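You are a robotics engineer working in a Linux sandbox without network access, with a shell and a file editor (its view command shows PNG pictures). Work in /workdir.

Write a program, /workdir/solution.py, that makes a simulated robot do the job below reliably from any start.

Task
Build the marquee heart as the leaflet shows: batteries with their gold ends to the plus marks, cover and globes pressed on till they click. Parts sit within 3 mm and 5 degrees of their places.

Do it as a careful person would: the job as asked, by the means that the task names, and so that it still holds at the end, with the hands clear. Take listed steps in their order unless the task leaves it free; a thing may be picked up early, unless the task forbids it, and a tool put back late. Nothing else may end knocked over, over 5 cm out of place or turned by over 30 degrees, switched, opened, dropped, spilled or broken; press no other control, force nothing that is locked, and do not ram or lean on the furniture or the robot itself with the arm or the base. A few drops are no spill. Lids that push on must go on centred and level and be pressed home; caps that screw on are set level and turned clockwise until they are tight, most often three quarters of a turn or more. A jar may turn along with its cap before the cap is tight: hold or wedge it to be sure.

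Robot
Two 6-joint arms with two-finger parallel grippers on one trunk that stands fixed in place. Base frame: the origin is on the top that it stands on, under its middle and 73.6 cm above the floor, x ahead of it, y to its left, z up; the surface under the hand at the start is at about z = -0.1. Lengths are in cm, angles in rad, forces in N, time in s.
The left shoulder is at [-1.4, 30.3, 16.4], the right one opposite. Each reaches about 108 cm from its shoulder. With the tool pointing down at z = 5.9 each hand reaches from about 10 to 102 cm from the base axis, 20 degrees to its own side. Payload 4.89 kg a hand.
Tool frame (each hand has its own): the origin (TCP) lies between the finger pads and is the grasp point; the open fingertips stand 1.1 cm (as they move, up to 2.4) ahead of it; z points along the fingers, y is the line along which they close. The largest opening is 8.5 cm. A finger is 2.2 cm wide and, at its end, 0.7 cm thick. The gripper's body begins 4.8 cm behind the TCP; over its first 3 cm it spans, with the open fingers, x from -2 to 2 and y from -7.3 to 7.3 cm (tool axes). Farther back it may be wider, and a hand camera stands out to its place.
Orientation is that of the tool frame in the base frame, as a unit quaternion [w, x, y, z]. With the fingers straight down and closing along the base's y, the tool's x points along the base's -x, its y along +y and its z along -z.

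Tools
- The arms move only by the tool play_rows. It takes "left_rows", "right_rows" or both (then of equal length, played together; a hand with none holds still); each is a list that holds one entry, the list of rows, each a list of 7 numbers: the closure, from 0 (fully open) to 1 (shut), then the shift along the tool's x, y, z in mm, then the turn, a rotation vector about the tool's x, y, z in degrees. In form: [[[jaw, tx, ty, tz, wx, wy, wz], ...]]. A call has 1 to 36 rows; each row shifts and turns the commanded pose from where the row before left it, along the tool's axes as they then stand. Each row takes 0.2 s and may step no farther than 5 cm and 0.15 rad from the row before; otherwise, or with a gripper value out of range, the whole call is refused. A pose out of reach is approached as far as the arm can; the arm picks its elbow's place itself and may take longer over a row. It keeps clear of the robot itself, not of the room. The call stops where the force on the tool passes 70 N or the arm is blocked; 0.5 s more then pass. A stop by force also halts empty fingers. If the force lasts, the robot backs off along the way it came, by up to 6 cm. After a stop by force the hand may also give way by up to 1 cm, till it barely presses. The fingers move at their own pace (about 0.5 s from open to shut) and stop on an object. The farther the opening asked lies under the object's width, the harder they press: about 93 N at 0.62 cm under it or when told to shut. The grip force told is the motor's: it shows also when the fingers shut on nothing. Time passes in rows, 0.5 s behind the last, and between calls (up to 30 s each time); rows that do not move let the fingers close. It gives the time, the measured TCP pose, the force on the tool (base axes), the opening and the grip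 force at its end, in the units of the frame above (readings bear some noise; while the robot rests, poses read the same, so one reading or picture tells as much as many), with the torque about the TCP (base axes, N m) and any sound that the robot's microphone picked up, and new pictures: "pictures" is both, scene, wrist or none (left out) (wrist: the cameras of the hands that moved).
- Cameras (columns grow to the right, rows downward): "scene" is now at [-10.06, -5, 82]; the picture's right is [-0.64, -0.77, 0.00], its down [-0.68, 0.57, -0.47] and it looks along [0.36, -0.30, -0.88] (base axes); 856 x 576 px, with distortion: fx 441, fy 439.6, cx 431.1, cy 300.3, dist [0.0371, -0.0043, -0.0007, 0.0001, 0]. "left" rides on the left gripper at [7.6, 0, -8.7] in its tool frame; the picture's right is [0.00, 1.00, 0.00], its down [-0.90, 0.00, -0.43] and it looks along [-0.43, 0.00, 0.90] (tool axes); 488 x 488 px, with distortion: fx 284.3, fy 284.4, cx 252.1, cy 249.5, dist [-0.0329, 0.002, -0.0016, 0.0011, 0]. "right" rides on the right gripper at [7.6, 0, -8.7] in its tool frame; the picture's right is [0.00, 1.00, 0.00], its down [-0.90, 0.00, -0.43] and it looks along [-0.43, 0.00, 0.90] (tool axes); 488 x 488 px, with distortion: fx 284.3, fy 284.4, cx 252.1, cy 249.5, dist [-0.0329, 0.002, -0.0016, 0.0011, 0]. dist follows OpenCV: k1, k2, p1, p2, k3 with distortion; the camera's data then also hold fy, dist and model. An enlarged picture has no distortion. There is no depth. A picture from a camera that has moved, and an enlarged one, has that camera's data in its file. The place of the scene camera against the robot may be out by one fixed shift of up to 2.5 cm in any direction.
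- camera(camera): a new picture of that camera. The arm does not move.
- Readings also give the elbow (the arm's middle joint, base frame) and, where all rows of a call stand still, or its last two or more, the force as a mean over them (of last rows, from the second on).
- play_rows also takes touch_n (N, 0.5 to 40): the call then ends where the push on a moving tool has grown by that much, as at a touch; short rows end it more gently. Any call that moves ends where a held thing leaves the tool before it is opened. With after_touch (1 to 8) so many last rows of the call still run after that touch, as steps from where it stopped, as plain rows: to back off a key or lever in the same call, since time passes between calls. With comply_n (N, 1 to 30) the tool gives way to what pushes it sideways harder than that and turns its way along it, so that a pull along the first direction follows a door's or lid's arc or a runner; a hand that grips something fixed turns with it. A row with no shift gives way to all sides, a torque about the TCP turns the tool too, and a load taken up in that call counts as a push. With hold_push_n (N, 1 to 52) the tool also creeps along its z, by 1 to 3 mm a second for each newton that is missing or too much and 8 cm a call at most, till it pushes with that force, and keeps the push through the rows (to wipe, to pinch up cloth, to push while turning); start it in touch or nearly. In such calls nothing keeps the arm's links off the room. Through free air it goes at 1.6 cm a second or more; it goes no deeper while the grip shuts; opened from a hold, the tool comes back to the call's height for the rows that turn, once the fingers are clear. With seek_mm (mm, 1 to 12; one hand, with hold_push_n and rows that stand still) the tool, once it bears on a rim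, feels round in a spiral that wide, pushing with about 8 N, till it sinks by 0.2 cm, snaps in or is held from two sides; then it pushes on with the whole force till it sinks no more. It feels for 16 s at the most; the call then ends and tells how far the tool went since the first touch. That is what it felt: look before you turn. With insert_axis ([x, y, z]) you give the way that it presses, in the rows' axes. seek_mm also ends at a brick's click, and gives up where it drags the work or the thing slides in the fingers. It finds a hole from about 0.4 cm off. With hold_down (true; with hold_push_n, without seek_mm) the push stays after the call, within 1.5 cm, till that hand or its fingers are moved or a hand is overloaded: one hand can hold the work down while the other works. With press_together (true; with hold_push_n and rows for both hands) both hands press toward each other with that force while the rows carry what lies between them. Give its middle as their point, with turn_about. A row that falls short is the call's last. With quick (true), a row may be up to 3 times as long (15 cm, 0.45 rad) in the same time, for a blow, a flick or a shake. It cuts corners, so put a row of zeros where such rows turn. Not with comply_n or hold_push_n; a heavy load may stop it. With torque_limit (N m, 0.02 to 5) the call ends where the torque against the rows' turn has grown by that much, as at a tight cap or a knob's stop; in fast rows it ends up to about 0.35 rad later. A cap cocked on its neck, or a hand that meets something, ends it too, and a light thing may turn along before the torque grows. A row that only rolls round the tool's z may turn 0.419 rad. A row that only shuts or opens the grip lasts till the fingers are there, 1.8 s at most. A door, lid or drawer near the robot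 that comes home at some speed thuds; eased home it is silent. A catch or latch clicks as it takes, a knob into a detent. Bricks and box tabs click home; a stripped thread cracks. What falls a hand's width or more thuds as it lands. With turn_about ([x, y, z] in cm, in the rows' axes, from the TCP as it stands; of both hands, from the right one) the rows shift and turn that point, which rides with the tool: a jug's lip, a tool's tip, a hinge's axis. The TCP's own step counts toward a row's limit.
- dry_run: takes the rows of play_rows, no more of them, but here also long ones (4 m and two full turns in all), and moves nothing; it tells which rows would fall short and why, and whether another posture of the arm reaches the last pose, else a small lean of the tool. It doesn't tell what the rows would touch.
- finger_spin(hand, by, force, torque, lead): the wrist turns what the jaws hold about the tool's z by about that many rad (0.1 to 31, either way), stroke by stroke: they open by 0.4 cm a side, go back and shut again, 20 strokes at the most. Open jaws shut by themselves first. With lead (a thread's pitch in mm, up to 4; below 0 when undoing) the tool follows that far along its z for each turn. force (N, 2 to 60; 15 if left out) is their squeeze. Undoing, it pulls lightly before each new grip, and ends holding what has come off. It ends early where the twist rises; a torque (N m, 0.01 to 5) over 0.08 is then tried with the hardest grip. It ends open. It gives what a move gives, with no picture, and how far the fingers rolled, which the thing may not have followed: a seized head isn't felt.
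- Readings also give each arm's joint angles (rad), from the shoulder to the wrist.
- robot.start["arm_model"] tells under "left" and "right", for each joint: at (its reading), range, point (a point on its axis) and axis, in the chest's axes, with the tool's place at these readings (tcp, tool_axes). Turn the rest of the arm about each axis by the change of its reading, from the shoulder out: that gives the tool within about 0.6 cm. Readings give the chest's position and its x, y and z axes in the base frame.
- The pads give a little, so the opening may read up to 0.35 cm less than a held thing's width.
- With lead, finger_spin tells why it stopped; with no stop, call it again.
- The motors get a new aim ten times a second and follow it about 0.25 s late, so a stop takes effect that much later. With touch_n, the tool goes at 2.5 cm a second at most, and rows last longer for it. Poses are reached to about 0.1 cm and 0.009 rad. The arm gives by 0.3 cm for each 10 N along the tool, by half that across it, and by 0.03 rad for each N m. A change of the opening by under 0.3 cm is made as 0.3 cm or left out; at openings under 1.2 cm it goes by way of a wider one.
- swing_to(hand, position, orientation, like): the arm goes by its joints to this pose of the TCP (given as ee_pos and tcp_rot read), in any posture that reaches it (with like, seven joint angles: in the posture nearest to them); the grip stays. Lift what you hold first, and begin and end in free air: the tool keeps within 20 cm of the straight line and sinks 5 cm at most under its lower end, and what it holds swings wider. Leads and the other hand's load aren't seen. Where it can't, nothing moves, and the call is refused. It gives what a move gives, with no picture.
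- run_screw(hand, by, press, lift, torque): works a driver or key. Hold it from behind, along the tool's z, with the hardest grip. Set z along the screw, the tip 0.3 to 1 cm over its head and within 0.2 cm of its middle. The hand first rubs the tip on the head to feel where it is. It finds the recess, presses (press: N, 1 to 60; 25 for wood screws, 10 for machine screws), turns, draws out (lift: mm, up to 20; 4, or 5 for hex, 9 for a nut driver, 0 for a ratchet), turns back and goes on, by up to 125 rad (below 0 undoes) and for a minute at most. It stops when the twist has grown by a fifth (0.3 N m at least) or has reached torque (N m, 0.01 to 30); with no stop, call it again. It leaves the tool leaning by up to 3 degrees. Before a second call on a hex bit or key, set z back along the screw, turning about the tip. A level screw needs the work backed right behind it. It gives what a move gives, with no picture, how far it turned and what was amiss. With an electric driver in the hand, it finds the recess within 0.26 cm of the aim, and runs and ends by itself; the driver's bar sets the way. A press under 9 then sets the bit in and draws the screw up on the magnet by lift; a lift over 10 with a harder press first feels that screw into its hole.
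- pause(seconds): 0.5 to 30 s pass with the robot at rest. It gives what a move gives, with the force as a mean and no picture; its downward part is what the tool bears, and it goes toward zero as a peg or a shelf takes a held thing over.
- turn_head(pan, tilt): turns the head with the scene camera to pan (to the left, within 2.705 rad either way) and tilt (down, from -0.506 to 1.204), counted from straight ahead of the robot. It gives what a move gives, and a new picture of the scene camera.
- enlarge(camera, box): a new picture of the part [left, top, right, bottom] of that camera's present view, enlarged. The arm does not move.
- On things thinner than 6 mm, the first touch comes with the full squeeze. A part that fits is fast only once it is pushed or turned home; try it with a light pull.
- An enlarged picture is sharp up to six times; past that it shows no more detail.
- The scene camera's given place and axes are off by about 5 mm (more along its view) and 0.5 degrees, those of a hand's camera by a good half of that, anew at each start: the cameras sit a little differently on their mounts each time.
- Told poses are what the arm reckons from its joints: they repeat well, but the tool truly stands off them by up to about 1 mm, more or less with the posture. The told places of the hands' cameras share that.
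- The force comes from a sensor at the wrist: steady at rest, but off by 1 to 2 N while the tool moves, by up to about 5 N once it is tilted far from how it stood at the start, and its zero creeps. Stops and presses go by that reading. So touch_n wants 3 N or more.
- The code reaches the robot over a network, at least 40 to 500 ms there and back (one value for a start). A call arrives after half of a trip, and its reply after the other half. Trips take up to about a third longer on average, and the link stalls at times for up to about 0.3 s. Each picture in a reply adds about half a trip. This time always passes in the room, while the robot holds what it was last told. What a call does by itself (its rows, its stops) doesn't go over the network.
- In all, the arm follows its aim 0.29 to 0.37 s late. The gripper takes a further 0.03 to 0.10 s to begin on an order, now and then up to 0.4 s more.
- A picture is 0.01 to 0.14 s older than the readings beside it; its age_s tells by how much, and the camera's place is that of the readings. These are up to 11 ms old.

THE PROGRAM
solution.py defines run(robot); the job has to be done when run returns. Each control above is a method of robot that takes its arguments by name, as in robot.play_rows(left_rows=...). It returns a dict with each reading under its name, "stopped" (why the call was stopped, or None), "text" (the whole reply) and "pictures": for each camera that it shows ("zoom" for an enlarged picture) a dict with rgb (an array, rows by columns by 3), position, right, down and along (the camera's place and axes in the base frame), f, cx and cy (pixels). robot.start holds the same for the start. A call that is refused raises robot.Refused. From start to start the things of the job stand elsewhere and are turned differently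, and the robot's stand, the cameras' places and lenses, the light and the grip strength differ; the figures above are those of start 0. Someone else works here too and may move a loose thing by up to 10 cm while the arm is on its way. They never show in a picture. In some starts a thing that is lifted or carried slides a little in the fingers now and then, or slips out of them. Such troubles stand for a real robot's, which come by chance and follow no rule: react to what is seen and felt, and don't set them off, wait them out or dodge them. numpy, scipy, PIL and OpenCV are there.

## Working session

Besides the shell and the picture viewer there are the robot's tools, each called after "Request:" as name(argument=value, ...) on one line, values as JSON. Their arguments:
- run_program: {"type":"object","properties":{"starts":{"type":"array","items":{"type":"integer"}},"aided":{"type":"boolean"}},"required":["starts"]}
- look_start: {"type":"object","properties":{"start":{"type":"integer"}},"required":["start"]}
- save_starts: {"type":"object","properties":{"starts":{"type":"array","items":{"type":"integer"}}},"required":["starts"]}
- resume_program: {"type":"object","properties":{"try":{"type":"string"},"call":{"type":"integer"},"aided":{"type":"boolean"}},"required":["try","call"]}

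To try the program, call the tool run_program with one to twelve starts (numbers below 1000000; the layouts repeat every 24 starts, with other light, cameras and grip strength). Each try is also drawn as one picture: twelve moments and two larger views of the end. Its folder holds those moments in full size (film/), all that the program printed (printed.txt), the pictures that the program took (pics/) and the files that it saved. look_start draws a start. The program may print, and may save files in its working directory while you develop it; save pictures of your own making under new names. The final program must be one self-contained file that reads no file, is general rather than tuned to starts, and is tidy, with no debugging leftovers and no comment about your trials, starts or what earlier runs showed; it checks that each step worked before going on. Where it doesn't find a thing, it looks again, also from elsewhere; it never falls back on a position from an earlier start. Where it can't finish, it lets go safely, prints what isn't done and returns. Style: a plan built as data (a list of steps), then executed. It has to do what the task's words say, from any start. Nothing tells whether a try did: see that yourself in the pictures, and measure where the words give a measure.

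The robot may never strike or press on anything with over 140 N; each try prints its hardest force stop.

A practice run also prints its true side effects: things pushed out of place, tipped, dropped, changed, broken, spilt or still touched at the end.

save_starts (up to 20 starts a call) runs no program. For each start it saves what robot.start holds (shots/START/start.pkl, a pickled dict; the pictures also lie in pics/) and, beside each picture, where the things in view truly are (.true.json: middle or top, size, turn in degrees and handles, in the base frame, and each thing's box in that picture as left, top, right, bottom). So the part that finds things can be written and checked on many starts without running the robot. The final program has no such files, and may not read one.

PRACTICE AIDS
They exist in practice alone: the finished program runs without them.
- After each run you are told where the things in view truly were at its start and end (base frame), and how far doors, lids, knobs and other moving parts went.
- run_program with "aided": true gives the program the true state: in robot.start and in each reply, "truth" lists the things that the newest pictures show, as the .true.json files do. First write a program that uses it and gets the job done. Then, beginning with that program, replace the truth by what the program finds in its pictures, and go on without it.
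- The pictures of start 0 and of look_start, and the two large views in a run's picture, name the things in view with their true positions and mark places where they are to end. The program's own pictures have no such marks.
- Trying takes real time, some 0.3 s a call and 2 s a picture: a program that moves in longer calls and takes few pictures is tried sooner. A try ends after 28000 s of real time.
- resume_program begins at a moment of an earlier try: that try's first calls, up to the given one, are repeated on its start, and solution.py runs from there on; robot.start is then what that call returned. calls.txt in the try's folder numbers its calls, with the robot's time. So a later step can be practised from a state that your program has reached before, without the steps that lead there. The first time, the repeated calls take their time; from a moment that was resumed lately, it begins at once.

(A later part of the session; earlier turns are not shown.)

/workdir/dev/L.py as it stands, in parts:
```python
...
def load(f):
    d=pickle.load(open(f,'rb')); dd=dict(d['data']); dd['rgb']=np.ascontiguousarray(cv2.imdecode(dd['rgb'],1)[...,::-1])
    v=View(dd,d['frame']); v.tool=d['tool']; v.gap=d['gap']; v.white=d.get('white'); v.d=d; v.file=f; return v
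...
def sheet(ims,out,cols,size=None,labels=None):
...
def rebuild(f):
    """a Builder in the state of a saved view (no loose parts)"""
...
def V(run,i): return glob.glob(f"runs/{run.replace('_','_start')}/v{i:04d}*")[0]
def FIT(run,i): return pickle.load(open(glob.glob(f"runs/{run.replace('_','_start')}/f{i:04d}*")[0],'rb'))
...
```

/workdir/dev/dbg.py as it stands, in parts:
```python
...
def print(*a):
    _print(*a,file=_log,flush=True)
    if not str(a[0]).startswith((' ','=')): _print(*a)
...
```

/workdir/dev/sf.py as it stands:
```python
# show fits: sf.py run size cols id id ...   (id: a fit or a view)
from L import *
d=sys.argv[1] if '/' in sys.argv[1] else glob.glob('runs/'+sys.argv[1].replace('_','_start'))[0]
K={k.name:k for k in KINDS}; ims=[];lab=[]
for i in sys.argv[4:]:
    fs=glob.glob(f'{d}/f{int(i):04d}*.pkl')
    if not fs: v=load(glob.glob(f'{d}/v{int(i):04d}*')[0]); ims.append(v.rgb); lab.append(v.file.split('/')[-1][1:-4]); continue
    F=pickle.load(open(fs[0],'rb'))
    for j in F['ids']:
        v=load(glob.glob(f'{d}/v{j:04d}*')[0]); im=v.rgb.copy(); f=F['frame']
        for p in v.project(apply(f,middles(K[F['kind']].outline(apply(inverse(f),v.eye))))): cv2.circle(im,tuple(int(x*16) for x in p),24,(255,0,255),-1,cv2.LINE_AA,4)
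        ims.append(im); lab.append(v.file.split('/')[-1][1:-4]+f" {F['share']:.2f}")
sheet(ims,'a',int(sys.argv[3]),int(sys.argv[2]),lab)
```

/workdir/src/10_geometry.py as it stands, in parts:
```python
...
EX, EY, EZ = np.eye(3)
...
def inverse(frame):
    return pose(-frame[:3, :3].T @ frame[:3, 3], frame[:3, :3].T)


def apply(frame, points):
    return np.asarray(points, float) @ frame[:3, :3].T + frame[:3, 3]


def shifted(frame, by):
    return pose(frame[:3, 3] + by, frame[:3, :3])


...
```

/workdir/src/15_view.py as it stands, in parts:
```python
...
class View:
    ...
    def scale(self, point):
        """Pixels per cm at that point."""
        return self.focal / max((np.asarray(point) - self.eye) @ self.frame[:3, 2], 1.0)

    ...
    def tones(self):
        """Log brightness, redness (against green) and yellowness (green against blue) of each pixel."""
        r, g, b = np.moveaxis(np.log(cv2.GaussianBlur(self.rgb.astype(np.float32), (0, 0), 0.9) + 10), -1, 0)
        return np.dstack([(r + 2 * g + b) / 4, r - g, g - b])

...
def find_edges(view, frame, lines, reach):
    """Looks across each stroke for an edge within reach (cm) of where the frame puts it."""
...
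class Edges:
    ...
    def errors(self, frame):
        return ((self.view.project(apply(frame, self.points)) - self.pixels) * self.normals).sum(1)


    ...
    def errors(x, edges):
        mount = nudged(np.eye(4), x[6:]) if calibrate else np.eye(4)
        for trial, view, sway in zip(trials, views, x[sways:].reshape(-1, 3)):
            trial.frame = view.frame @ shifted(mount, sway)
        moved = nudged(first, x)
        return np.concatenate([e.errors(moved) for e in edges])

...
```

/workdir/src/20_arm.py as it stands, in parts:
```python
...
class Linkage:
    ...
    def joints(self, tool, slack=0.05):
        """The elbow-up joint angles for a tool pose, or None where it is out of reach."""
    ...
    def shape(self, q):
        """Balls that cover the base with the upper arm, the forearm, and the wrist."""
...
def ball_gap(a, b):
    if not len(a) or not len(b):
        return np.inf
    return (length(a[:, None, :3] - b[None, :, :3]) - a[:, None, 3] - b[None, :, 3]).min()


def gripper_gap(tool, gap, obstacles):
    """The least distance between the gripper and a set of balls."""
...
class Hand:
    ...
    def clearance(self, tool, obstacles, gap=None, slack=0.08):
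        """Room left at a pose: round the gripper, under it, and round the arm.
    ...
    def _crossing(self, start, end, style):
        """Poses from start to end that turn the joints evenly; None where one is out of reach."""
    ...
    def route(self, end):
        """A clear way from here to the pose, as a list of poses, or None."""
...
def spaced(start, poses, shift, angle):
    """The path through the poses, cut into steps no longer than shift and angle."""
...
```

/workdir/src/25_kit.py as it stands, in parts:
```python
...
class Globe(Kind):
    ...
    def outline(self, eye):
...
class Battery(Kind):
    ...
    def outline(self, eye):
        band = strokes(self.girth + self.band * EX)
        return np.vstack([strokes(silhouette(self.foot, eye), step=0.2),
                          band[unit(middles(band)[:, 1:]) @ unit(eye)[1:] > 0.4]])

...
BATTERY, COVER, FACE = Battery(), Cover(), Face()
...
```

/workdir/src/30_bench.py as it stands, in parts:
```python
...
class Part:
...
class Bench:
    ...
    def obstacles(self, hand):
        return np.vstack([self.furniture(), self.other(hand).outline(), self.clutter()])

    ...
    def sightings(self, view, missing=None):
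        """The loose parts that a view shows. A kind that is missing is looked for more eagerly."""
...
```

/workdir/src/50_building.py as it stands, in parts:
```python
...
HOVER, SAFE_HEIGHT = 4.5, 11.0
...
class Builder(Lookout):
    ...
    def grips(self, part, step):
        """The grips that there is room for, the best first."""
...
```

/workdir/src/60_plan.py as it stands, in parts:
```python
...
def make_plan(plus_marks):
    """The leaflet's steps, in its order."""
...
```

View /workdir/pics/a.png

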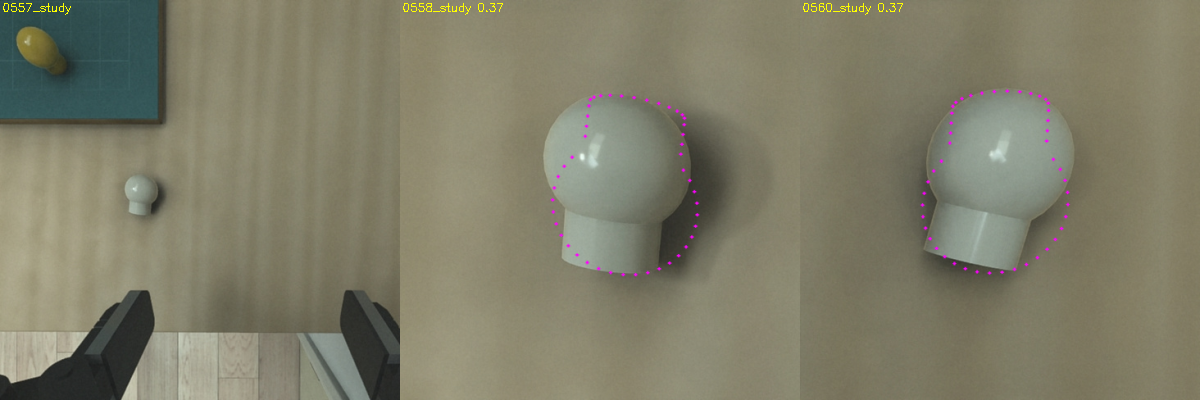

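```bash
cd /workdir && grep -h STOP runs/015_start*/log.txt | cut -c1-420; echo; grep -A14 "== the face" runs/015_start26/log.txt | cut -c1-220; echo; grep -h "study battery\|study cover" runs/01[345]_start*/log.txt | awk '$4<0.7' | cut -c1-120; grep -l "study battery 0.[45]" runs/01[345]*/log.txt
```

```text
  1185 STOP from [28.54 -4.76 20.84] yaw -163 lean 25 roll 0 to [ 35.39 -83.95   7.85] yaw -163 lean 25 roll 0 67 now [ 35.89 -83.88   7.87] yaw -163 lean 25 roll 0 q [-1.43  0.22  2.12  2.27  1.13  1.4 ] want [-1.44  0.22  2.13  2.27  1.14  1.39] F [-0.3  1.1 -0.7] gap 8.48 ["right joints allow a turn about the tool's z of: [1.571, -4.363]"]
  1303 STOP from [28.4  -4.83 21.  ] yaw -163 lean 25 roll -0 to [ 35.47 -83.91   7.85] yaw -163 lean 25 roll 0 67 now [ 35.89 -83.74   7.82] yaw -163 lean 25 roll -0 q [-1.43  0.22  2.12  2.27  1.14  1.4 ] want [-1.43  0.22  2.13  2.27  1.14  1.4 ] F [-0.1  0.7  0.1] gap 8.51 ["right joints allow a turn about the tool's z of: [1.571, -4.363]"]
  135 STOP from [  2.64 -81.03  20.91] yaw 45 lean 25 roll 0 to [ 55.01 -85.81  20.82] yaw 90 lean 25 roll -0 14 now [ 54.86 -86.16  20.57] yaw 90 lean 25 roll 0 q [-0.83  0.32  1.71  2.37  1.86 -2.45] want [-0.83  0.32  1.71  2.36  1.86 -2.45] F [-0.2  0.  -0.3] gap 8.52 ["right joints allow a turn about the tool's z of: [5.411, -0.524]"]
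  587 STOP from [44.55  5.26 20.82] yaw -11 lean 25 roll 0 to [  0.71 -90.58   7.66] yaw -56 lean 25 roll 0 43 now [  0.58 -90.53  38.6 ] yaw -56 lean 25 roll -0 q [-1.8   0.17  1.27  1.13  1.89 -0.78] want [-1.8   0.35  1.87  1.91  1.89 -0.78] F [-0.3  1.2  0.3] gap 8.52 ["right joints allow a turn about the tool's z of: [3.84, -2.269]"]

== the face call 197 t 281 cpu 14
  200 study face 0.89 at [-5.92 31.06  0.87] moved [ 0.1   0.06 -0.11] 3.4deg tilt 3
the face: the right hand has no room to grip the face
  209 study face 0.90 at [-5.91 31.06  0.91] moved [-0.11  0.2  -0.08] 3.4deg tilt 3
the face: the right hand has no room to grip the face
  268 survey f[-6, 31] w[13, -12] y[13, -3] y[6, -14] w[8, -22] w[-2, -37] w[-6, -38] w[6, -45] y[13, -31] y[14, -28] y[11, -38] leaflet [24.26 -0.02 12.3 ]
  271 study face 0.95 at [-5.9  31.09  0.99] moved [-0.01  0.02  0.  ] 3.6deg tilt 4
  276 grip right yaw -179 lean 4 roll -0 w 3.00 open 4.20 cost 0.00
  277 pick face 0.85 at [-5.91 31.09  0.96] moved [-0.01  0.01 -0.03] 0.2deg tilt 3
  282 check_grip face 0.94 at [-0.02 -0.02  2.82] moved [-0.02 -0.02  0.19] 0.3deg tilt 3
  285 check_grip face 0.86 at [-0.03  0.    2.81] moved [-0.01  0.02 -0.01] 0.2deg tilt 0
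  286 insert yaw -85 lean 0 roll 0 gap 3.0
    touch True [ 0.    0.   -0.04]
    press -0.04 -0.03/6N -0.03/8N -0.03/2N
  296 inspect face 0.72 at [-0.01  0.02  3.89] moved [-0.01  0.02  0.03] 0.1deg tilt 0

  76 study battery 0.64 at [-24.32 -14.35  -0.1 ] moved [ 0.15  0.12 -0.  ] 5.6deg tilt 89
  109 study battery 0.32 at [ 3.46 25.1   0.4 ] moved [-0.23  0.03 -0.27] 17.2deg tilt 74
  175 study battery 0.10 at [-40.52  35.9    0.65] moved [-0.01 -0.21  0.83] 22.5deg tilt 110
  239 study battery 0.30 at [ 0.51 24.89  0.08] moved [ 0.16 -0.   -0.59] 7.9deg tilt 82
  309 study battery 0.21 at [-1.41 24.85  1.32] moved [-0.06 -0.14  0.65] 34.0deg tilt 56
  429 study battery 0.36 at [ 3.51 25.47  1.23] moved [-0.22  0.33  0.57] 5.4deg tilt 94
  439 study battery 0.32 at [ -0.59 -25.1    0.64] moved [ 0.21  0.05 -0.13] 8.2deg tilt 98
  495 study battery 0.25 at [ -0.83 -25.13   0.83] moved [0.17 0.1  0.05] 12.1deg tilt 102
  565 study battery 0.20 at [ 0.19 25.53  0.72] moved [-0.02  0.41  0.05] 6.4deg tilt 85
  72 study battery 0.62 at [-30.93 -17.01  -0.32] moved [-0.28 -0.08 -0.11] 4.2deg tilt 90
  40 study battery 0.48 at [-14.48 -33.25   0.73] moved [ 0.04 -0.1  -0.03] 1.4deg tilt 90
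  76 study battery 0.55 at [ -6.76 -19.58   0.87] moved [ 0.01 -0.12  0.13] 0.6deg tilt 90
  89 study battery 0.52 at [ -6.74 -19.56   0.84] moved [-0.05  0.04  0.1 ] 0.3deg tilt 90
  200 study battery 0.66 at [ -7.53 -19.59   0.75] moved [-0.08 -0.15  0.01] 14.0deg tilt 90
  73 study battery 0.41 at [ -7.15 -19.52   0.7 ] moved [-0.3   0.11 -0.03] 4.5deg tilt 88
runs/015_start32/log.txt
runs/015_start33/log.txt
```

```bash
cd /workdir && python3 dev/sf.py 015_32 330 4 40 76 && cp pics/a.png pics/b.png && python3 dev/sf.py 015_33 330 4 73 && cp pics/a.png pics/c.png && python3 dev/sf.py 015_26 330 4 200 && python3 - <<'E'
import cv2,numpy as np
a,b,c=[cv2.imread(f'/workdir/pics/{n}.png') for n in 'abc']
cv2.imwrite('/workdir/pics/a.png',np.vstack([b,np.hstack([c[:,:660],a[:,:660]])]))
E
grep -h "study face" runs/01[345]*/log.txt | cut -c1-110; grep -h "check_grip face" runs/01[345]*/log.txt | awk 'NR%2==1' | cut -c1-110
```

```text
  178 study face 0.97 at [-1.17 33.61  0.94] moved [-0.2   0.04 -0.07] 4.9deg tilt 5
  223 study face 0.98 at [ 2.52 36.04  0.68] moved [-0.01 -0.17 -0.28] 5.0deg tilt 5
  159 study face 0.61 at [-3.74 33.37  1.01] moved [0.03 0.42 0.02] 4.7deg tilt 5
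  174 study face 0.99 at [ 0.5  35.78  0.73] moved [ 0.01  0.33 -0.19] 4.8deg tilt 5
  204 study face 0.84 at [ 7.25 36.58  0.69] moved [-0.02 -0.12 -0.24] 5.0deg tilt 5
  200 study face 0.89 at [-5.92 31.06  0.87] moved [ 0.1   0.06 -0.11] 3.4deg tilt 3
  209 study face 0.90 at [-5.91 31.06  0.91] moved [-0.11  0.2  -0.08] 3.4deg tilt 3
  271 study face 0.95 at [-5.9  31.09  0.99] moved [-0.01  0.02  0.  ] 3.6deg tilt 4
  163 study face 0.89 at [-0.57 34.23  0.87] moved [-0.04  0.05 -0.13] 5.0deg tilt 5
  144 study face 1.00 at [-2.82 31.65  1.07] moved [0.01 0.22 0.06] 0.2deg tilt 0
  168 study face 0.99 at [ 1.82 34.18  0.92] moved [ 0.23  0.13 -0.11] 4.7deg tilt 5
  308 study face 0.88 at [-6.01 31.78  0.98] moved [ 0.14 -0.06 -0.02] 3.8deg tilt 4
  224 study face 0.99 at [-2.7  26.9   1.09] moved [-0.22  0.06  0.11] 0.8deg tilt 0
  176 study face 0.97 at [-6.89 35.45  0.66] moved [-0.07  0.26 -0.29] 5.1deg tilt 5
  177 study face 0.94 at [ 0.26 28.47  1.1 ] moved [-0.08 -0.31  0.08] 2.3deg tilt 0
  166 study face 0.99 at [-4.39 28.33  0.97] moved [-0.32  0.5  -0.06] 3.9deg tilt 4
  149 study face 0.99 at [-3.32 34.42  0.76] moved [-0.24  0.46 -0.17] 4.7deg tilt 5
  188 check_grip face 0.79 at [-0.    0.01  2.66] moved [-0.    0.    0.02] 0.4deg tilt 5
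  233 check_grip face 0.88 at [0.01 0.01 2.61] moved [ 0.01  0.01 -0.02] 0.3deg tilt 5
  169 check_grip face 0.77 at [ 0.   -0.03  2.76] moved [ 0.   -0.04  0.03] 0.2deg tilt 5
  186 check_grip face 0.93 at [ 0.02 -0.    2.71] moved [0.02 0.   0.03] 0.1deg tilt 5
  214 check_grip face 0.79 at [-0.06  0.01  2.71] moved [-0.05  0.01  0.  ] 0.0deg tilt 5
  282 check_grip face 0.94 at [-0.02 -0.02  2.82] moved [-0.02 -0.02  0.19] 0.3deg tilt 3
  173 check_grip face 0.87 at [0.03 0.01 2.68] moved [0.03 0.01 0.01] 0.1deg tilt 5
  156 check_grip face 0.87 at [0.02 0.01 2.67] moved [0.02 0.01 0.04] 0.3deg tilt 0
  178 check_grip face 0.86 at [-0.05 -0.01  2.65] moved [-0.05 -0.01  0.03] 0.2deg tilt 5
  320 check_grip face 0.74 at [-0.03  0.03  2.66] moved [-0.03  0.03  0.06] 0.4deg tilt 4
  234 check_grip face 0.95 at [-0.03  0.01  2.75] moved [-0.03  0.01  0.13] 0.4deg tilt 0
  188 check_grip face 0.79 at [-0.    0.02  2.64] moved [-0.    0.02  0.02] 0.7deg tilt 5
  189 check_grip face 0.91 at [-0.02  0.01  2.7 ] moved [-0.02  0.01  0.05] 0.2deg tilt 0
  176 check_grip face 0.85 at [ 0.01 -0.02  2.6 ] moved [ 0.01 -0.02 -0.05] 0.4deg tilt 5
  161 check_grip face 0.92 at [-0.01  0.02  2.61] moved [-0.01  0.01  0.02] 0.4deg tilt 5
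```

View /workdir/pics/a.png

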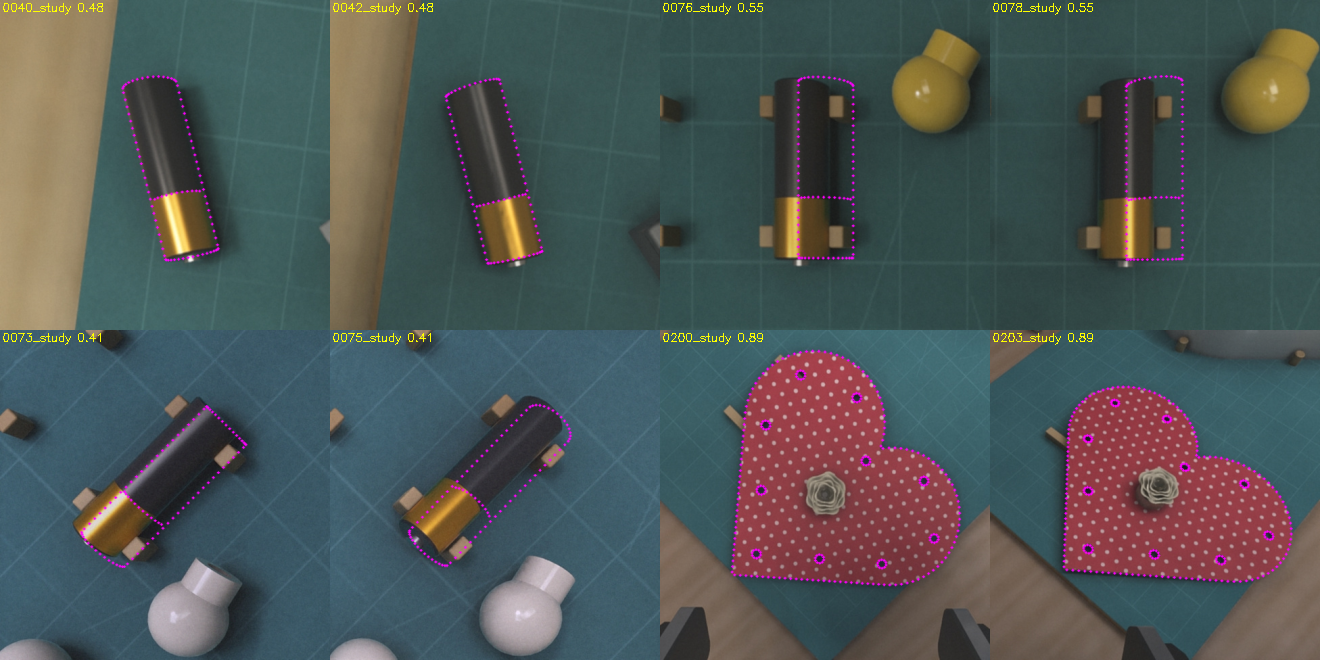

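```bash
cd /workdir && cat > dev/t.py <<'E'
from L import *
B,v=rebuild(V('015_26',199)); print([(p.kind.name,apply(inverse(B.bench.kit),p.position),round(p.doubt,1)) for p in B.bench.sightings(v)])
F=FIT('015_32',40); vs=[load(V('015_32',i)) for i in F['ids']]; f=F['frame']; ims=[]
for v in vs:
    e=find_edges(v,f,BATTERY.outline(apply(inverse(f),v.eye)),.11); er=e.errors(f)
    print(v.scale(f[:3,3]),e.found.mean(),np.round(er*100).astype(int))
    im=np.clip(v.rgb*1.8,0,255).astype(np.uint8); im=cv2.resize(im,None,fx=2,fy=2)
    for p in e.pixels: cv2.circle(im,tuple(int((x*2+.5)*16) for x in p),24,(255,0,255),-1,cv2.LINE_AA,4)
    ims.append(im[180:820,300:700])
    t=v.tones[...,1]; ims.append(cv2.resize(np.clip((t+.7)*220,0,255).astype(np.uint8),None,fx=2,fy=2)[180:820,300:700])
sheet(ims,'a',4,330)
E
python3 dev/t.py
```

```text
[('face', array([-6.02, 31.  ,  0.99]), 0.0)]
52.973656423978305 1.0 [ -2  -1  -7   3   2   2   2   3   2   2   3   2   2   2   2   2   2   2   2   2   2   2   2   1   1  -6  -9  -9 -11 -12   4   6  11  -6  -6   7   6 -12 -10  -8  -6  -1   1   1   1   1   1
   1   2   1   2   1   1   2   2   2   2   2   2   2   2   2   3   2   2   2   0  -1  -1   1   1   2   2   1   1   0   0   0  -2  -1  -1  -1  -1  -1  -1  -2  -2  -2  -2  -1  -1]
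53.34559285236676 1.0 [  3   2   2   2   2   1   2   2   1   1   1  -7  -8  -1 -10   0  -1  -8 -10   0  -8  -8  -7  -6  -8  -8  -7  -7  -7  -7  -7  -7  -6  -7  -7  -4  -5  -4  -3  -2   0   1   1   1  -3   0   0
   0   0  -1  -2  -1   2   1   1   1   1   1   1   1   1   1   0   1   0   0   1   0   1   1   1   1   2   1   1   1   1   2   2   3   1   1   1   1   0   0   0   1   1   0   1   1]
```

View /workdir/pics/a.png

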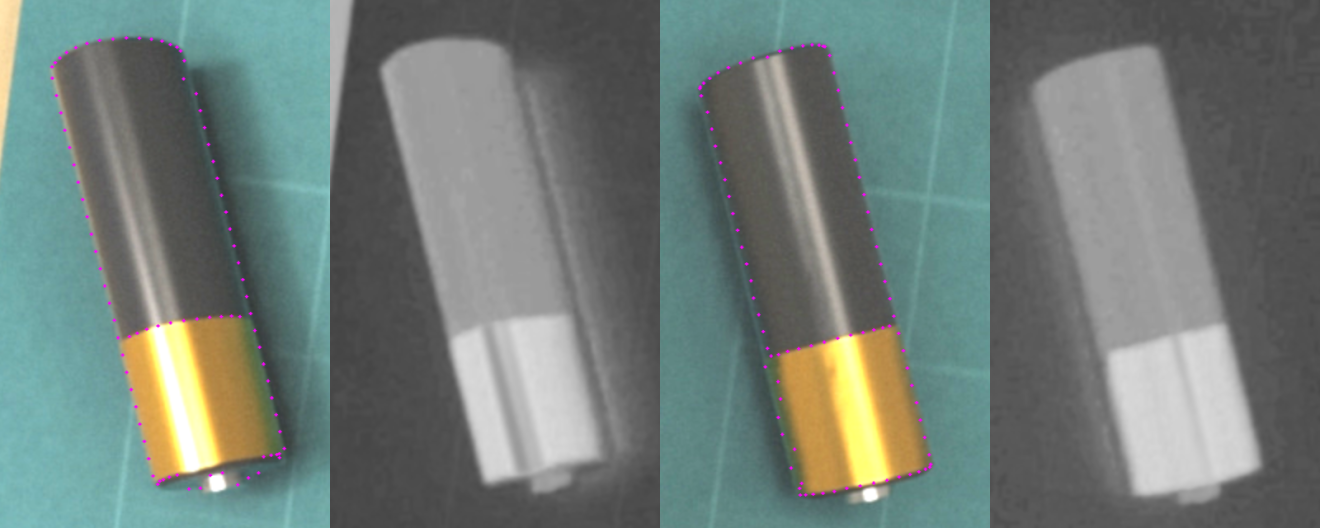

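```bash
cd /workdir && cat > dev/t.py <<'E'
from L import *
B,v=rebuild(V('015_26',203)); h=B.hand; b=B.bench
p=Part(FACE,FIT('015_26',200)['frame'],True); b.loose=[p]; st=make_plan(b.plus_marks)[3]
print(p.position,h.linkage.shoulder,b.left.aim[:3,3], h.clearance(h.aim,b.obstacles(h)))
for g in islice(B.grips(p,st),14):
    over=shifted(g.tool,HOVER*EZ); print(round(g.cost,2),np.round(h.clearance(over,b.obstacles(h)),2),h.route(over) is not None,h.linkage.joints(over))
E
python3 dev/t.py; sed -n '200,209p' runs/015_start26/calls.txt | tr '\n' ';'; grep -m3 survey runs/015_start26/log.txt | cut -c1-300
```

```text
[ 32.67 -12.94   1.52] [  6.02 -42.    16.41] [34.52 20.   38.  ] (np.float64(4.371289500708992), np.float64(18.802618544465936), np.float64(0.526410020575943))
0.0 [ 4.82  6.84 10.65] False [ 0.5  -0.07  2.38  2.37  1.6  -2.66]
0.0 [ 4.71  6.63 10.52] False [ 0.5  -0.07  2.38  2.37  1.6   2.57]
0.0 [ 4.68  6.62 10.96] False [ 0.5  -0.07  2.38  2.37  1.6   2.05]
0.0 [4.72 6.63 9.8 ] False [ 0.5  -0.07  2.38  2.37  1.6   1.53]
0.0 [ 4.77  6.72 10.25] False [ 0.5  -0.07  2.38  2.37  1.6   1.  ]
0.0 [ 4.82  6.84 10.65] False [ 0.5  -0.07  2.38  2.37  1.6   0.48]
0.0 [4.76 6.7  9.75] False [ 0.5  -0.07  2.38  2.37  1.6  -0.04]
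0.0 [4.68 6.62 8.58] False [ 0.5  -0.07  2.38  2.37  1.6  -1.09]
0.0 [4.72 6.63 9.8 ] False [ 0.5  -0.07  2.38  2.37  1.6  -1.62]
0.0 [ 4.77  6.72 10.25] False [ 0.5  -0.07  2.38  2.37  1.6  -2.14]
0.1 [ 4.82  6.84 10.65] False [ 0.5  -0.07  2.38  2.37  1.6  -2.66]
0.1 [ 4.71  6.63 10.52] False [ 0.5  -0.07  2.38  2.37  1.6   2.57]
0.1 [ 4.68  6.62 10.96] False [ 0.5  -0.07  2.38  2.37  1.6   2.05]
0.1 [4.72 6.63 9.8 ] False [ 0.5  -0.07  2.38  2.37  1.6   1.53]
200 286.2 s enlarge;201 286.5 s dry_run;202 288.3 s play_rows;203 288.4 s enlarge;204 292.5 s play_rows;205 293.5 s play_rows;206 293.7 s dry_run;207 295.5 s play_rows;208 295.7 s enlarge;209 297.4 s enlarge;  33 survey f[-6, 31] w[13, -12] y[13, -3] w[8, -22] y[13, -32] y[15, -28] y[11, -38] w[-1, -37] w[-6, -38] w[6, -46] c[-8, -22] b[-5, -15] b[-25, -21] y[6, -15] leaflet [24.27 -0.13 12.31]
  268 survey f[-6, 31] w[13, -12] y[13, -3] y[6, -14] w[8, -22] w[-2, -37] w[-6, -38] w[6, -45] y[13, -31] y[14, -28] y[11, -38] leaflet [24.26 -0.02 12.3 ]
```

```bash
cd /workdir && cat > dev/t.py <<'E'
from L import *
B,v=rebuild(V('015_26',203)); h=B.hand; b=B.bench
p=Part(FACE,FIT('015_26',200)['frame'],True); b.loose=[p]; st=make_plan(b.plus_marks)[3]
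g=next(B.grips(p,st)); over=shifted(g.tool,HOVER*EZ); o=b.obstacles(h); print(h.aim[:3,3],h.q)
root,fore,wrist=h.linkage.shape(h.q); print(ball_gap(root[root[:,2]>22],o),ball_gap(fore,o),ball_gap(wrist,o),ball_gap(wrist,root),gripper_gap(h.aim,8.5,root),gripper_gap(h.aim,8.5,fore))
for style in ('line','arc','joints'):
    print(style,np.array([h.clearance(t,o,slack=0)[2] for t in spaced(h.aim,h._crossing(h.aim,over,style),2,.12)]))
print(np.array([h.clearance(shifted(h.aim,z*EZ),o,slack=0)[2] for z in range(0,26,2)]))
E
python3 dev/t.py
```

```text
[27.82  9.06 20.12] [ 1.23  0.39  1.59  1.62  2.35 -1.06]
11.80303601169041 4.619580222359339 4.48345860926133 25.903651341779096 36.644999051692054 0.526410020575943
line [ 1.5   1.15 -0.15 -0.81 -0.65  0.26  1.5   3.44  5.91  8.75  9.89 10.39 10.65]
arc [ 1.02  1.53  1.49  0.53 -0.25 -0.91 -1.31 -1.55 -1.24 -0.61  0.89  3.07  5.73  8.69  9.9  10.39 10.65]
joints [ 1.04  1.58  1.2   0.3  -0.32 -0.74 -0.85 -0.96 -0.91 -0.69 -0.15  0.53  2.46  4.83  7.45  9.28  9.92 10.38 10.65]
[ 0.53  0.28 -0.41 -0.84 -1.01 -1.49 -2.52 -3.3  -3.78 -3.91 -3.68 -3.12 -2.78]
```

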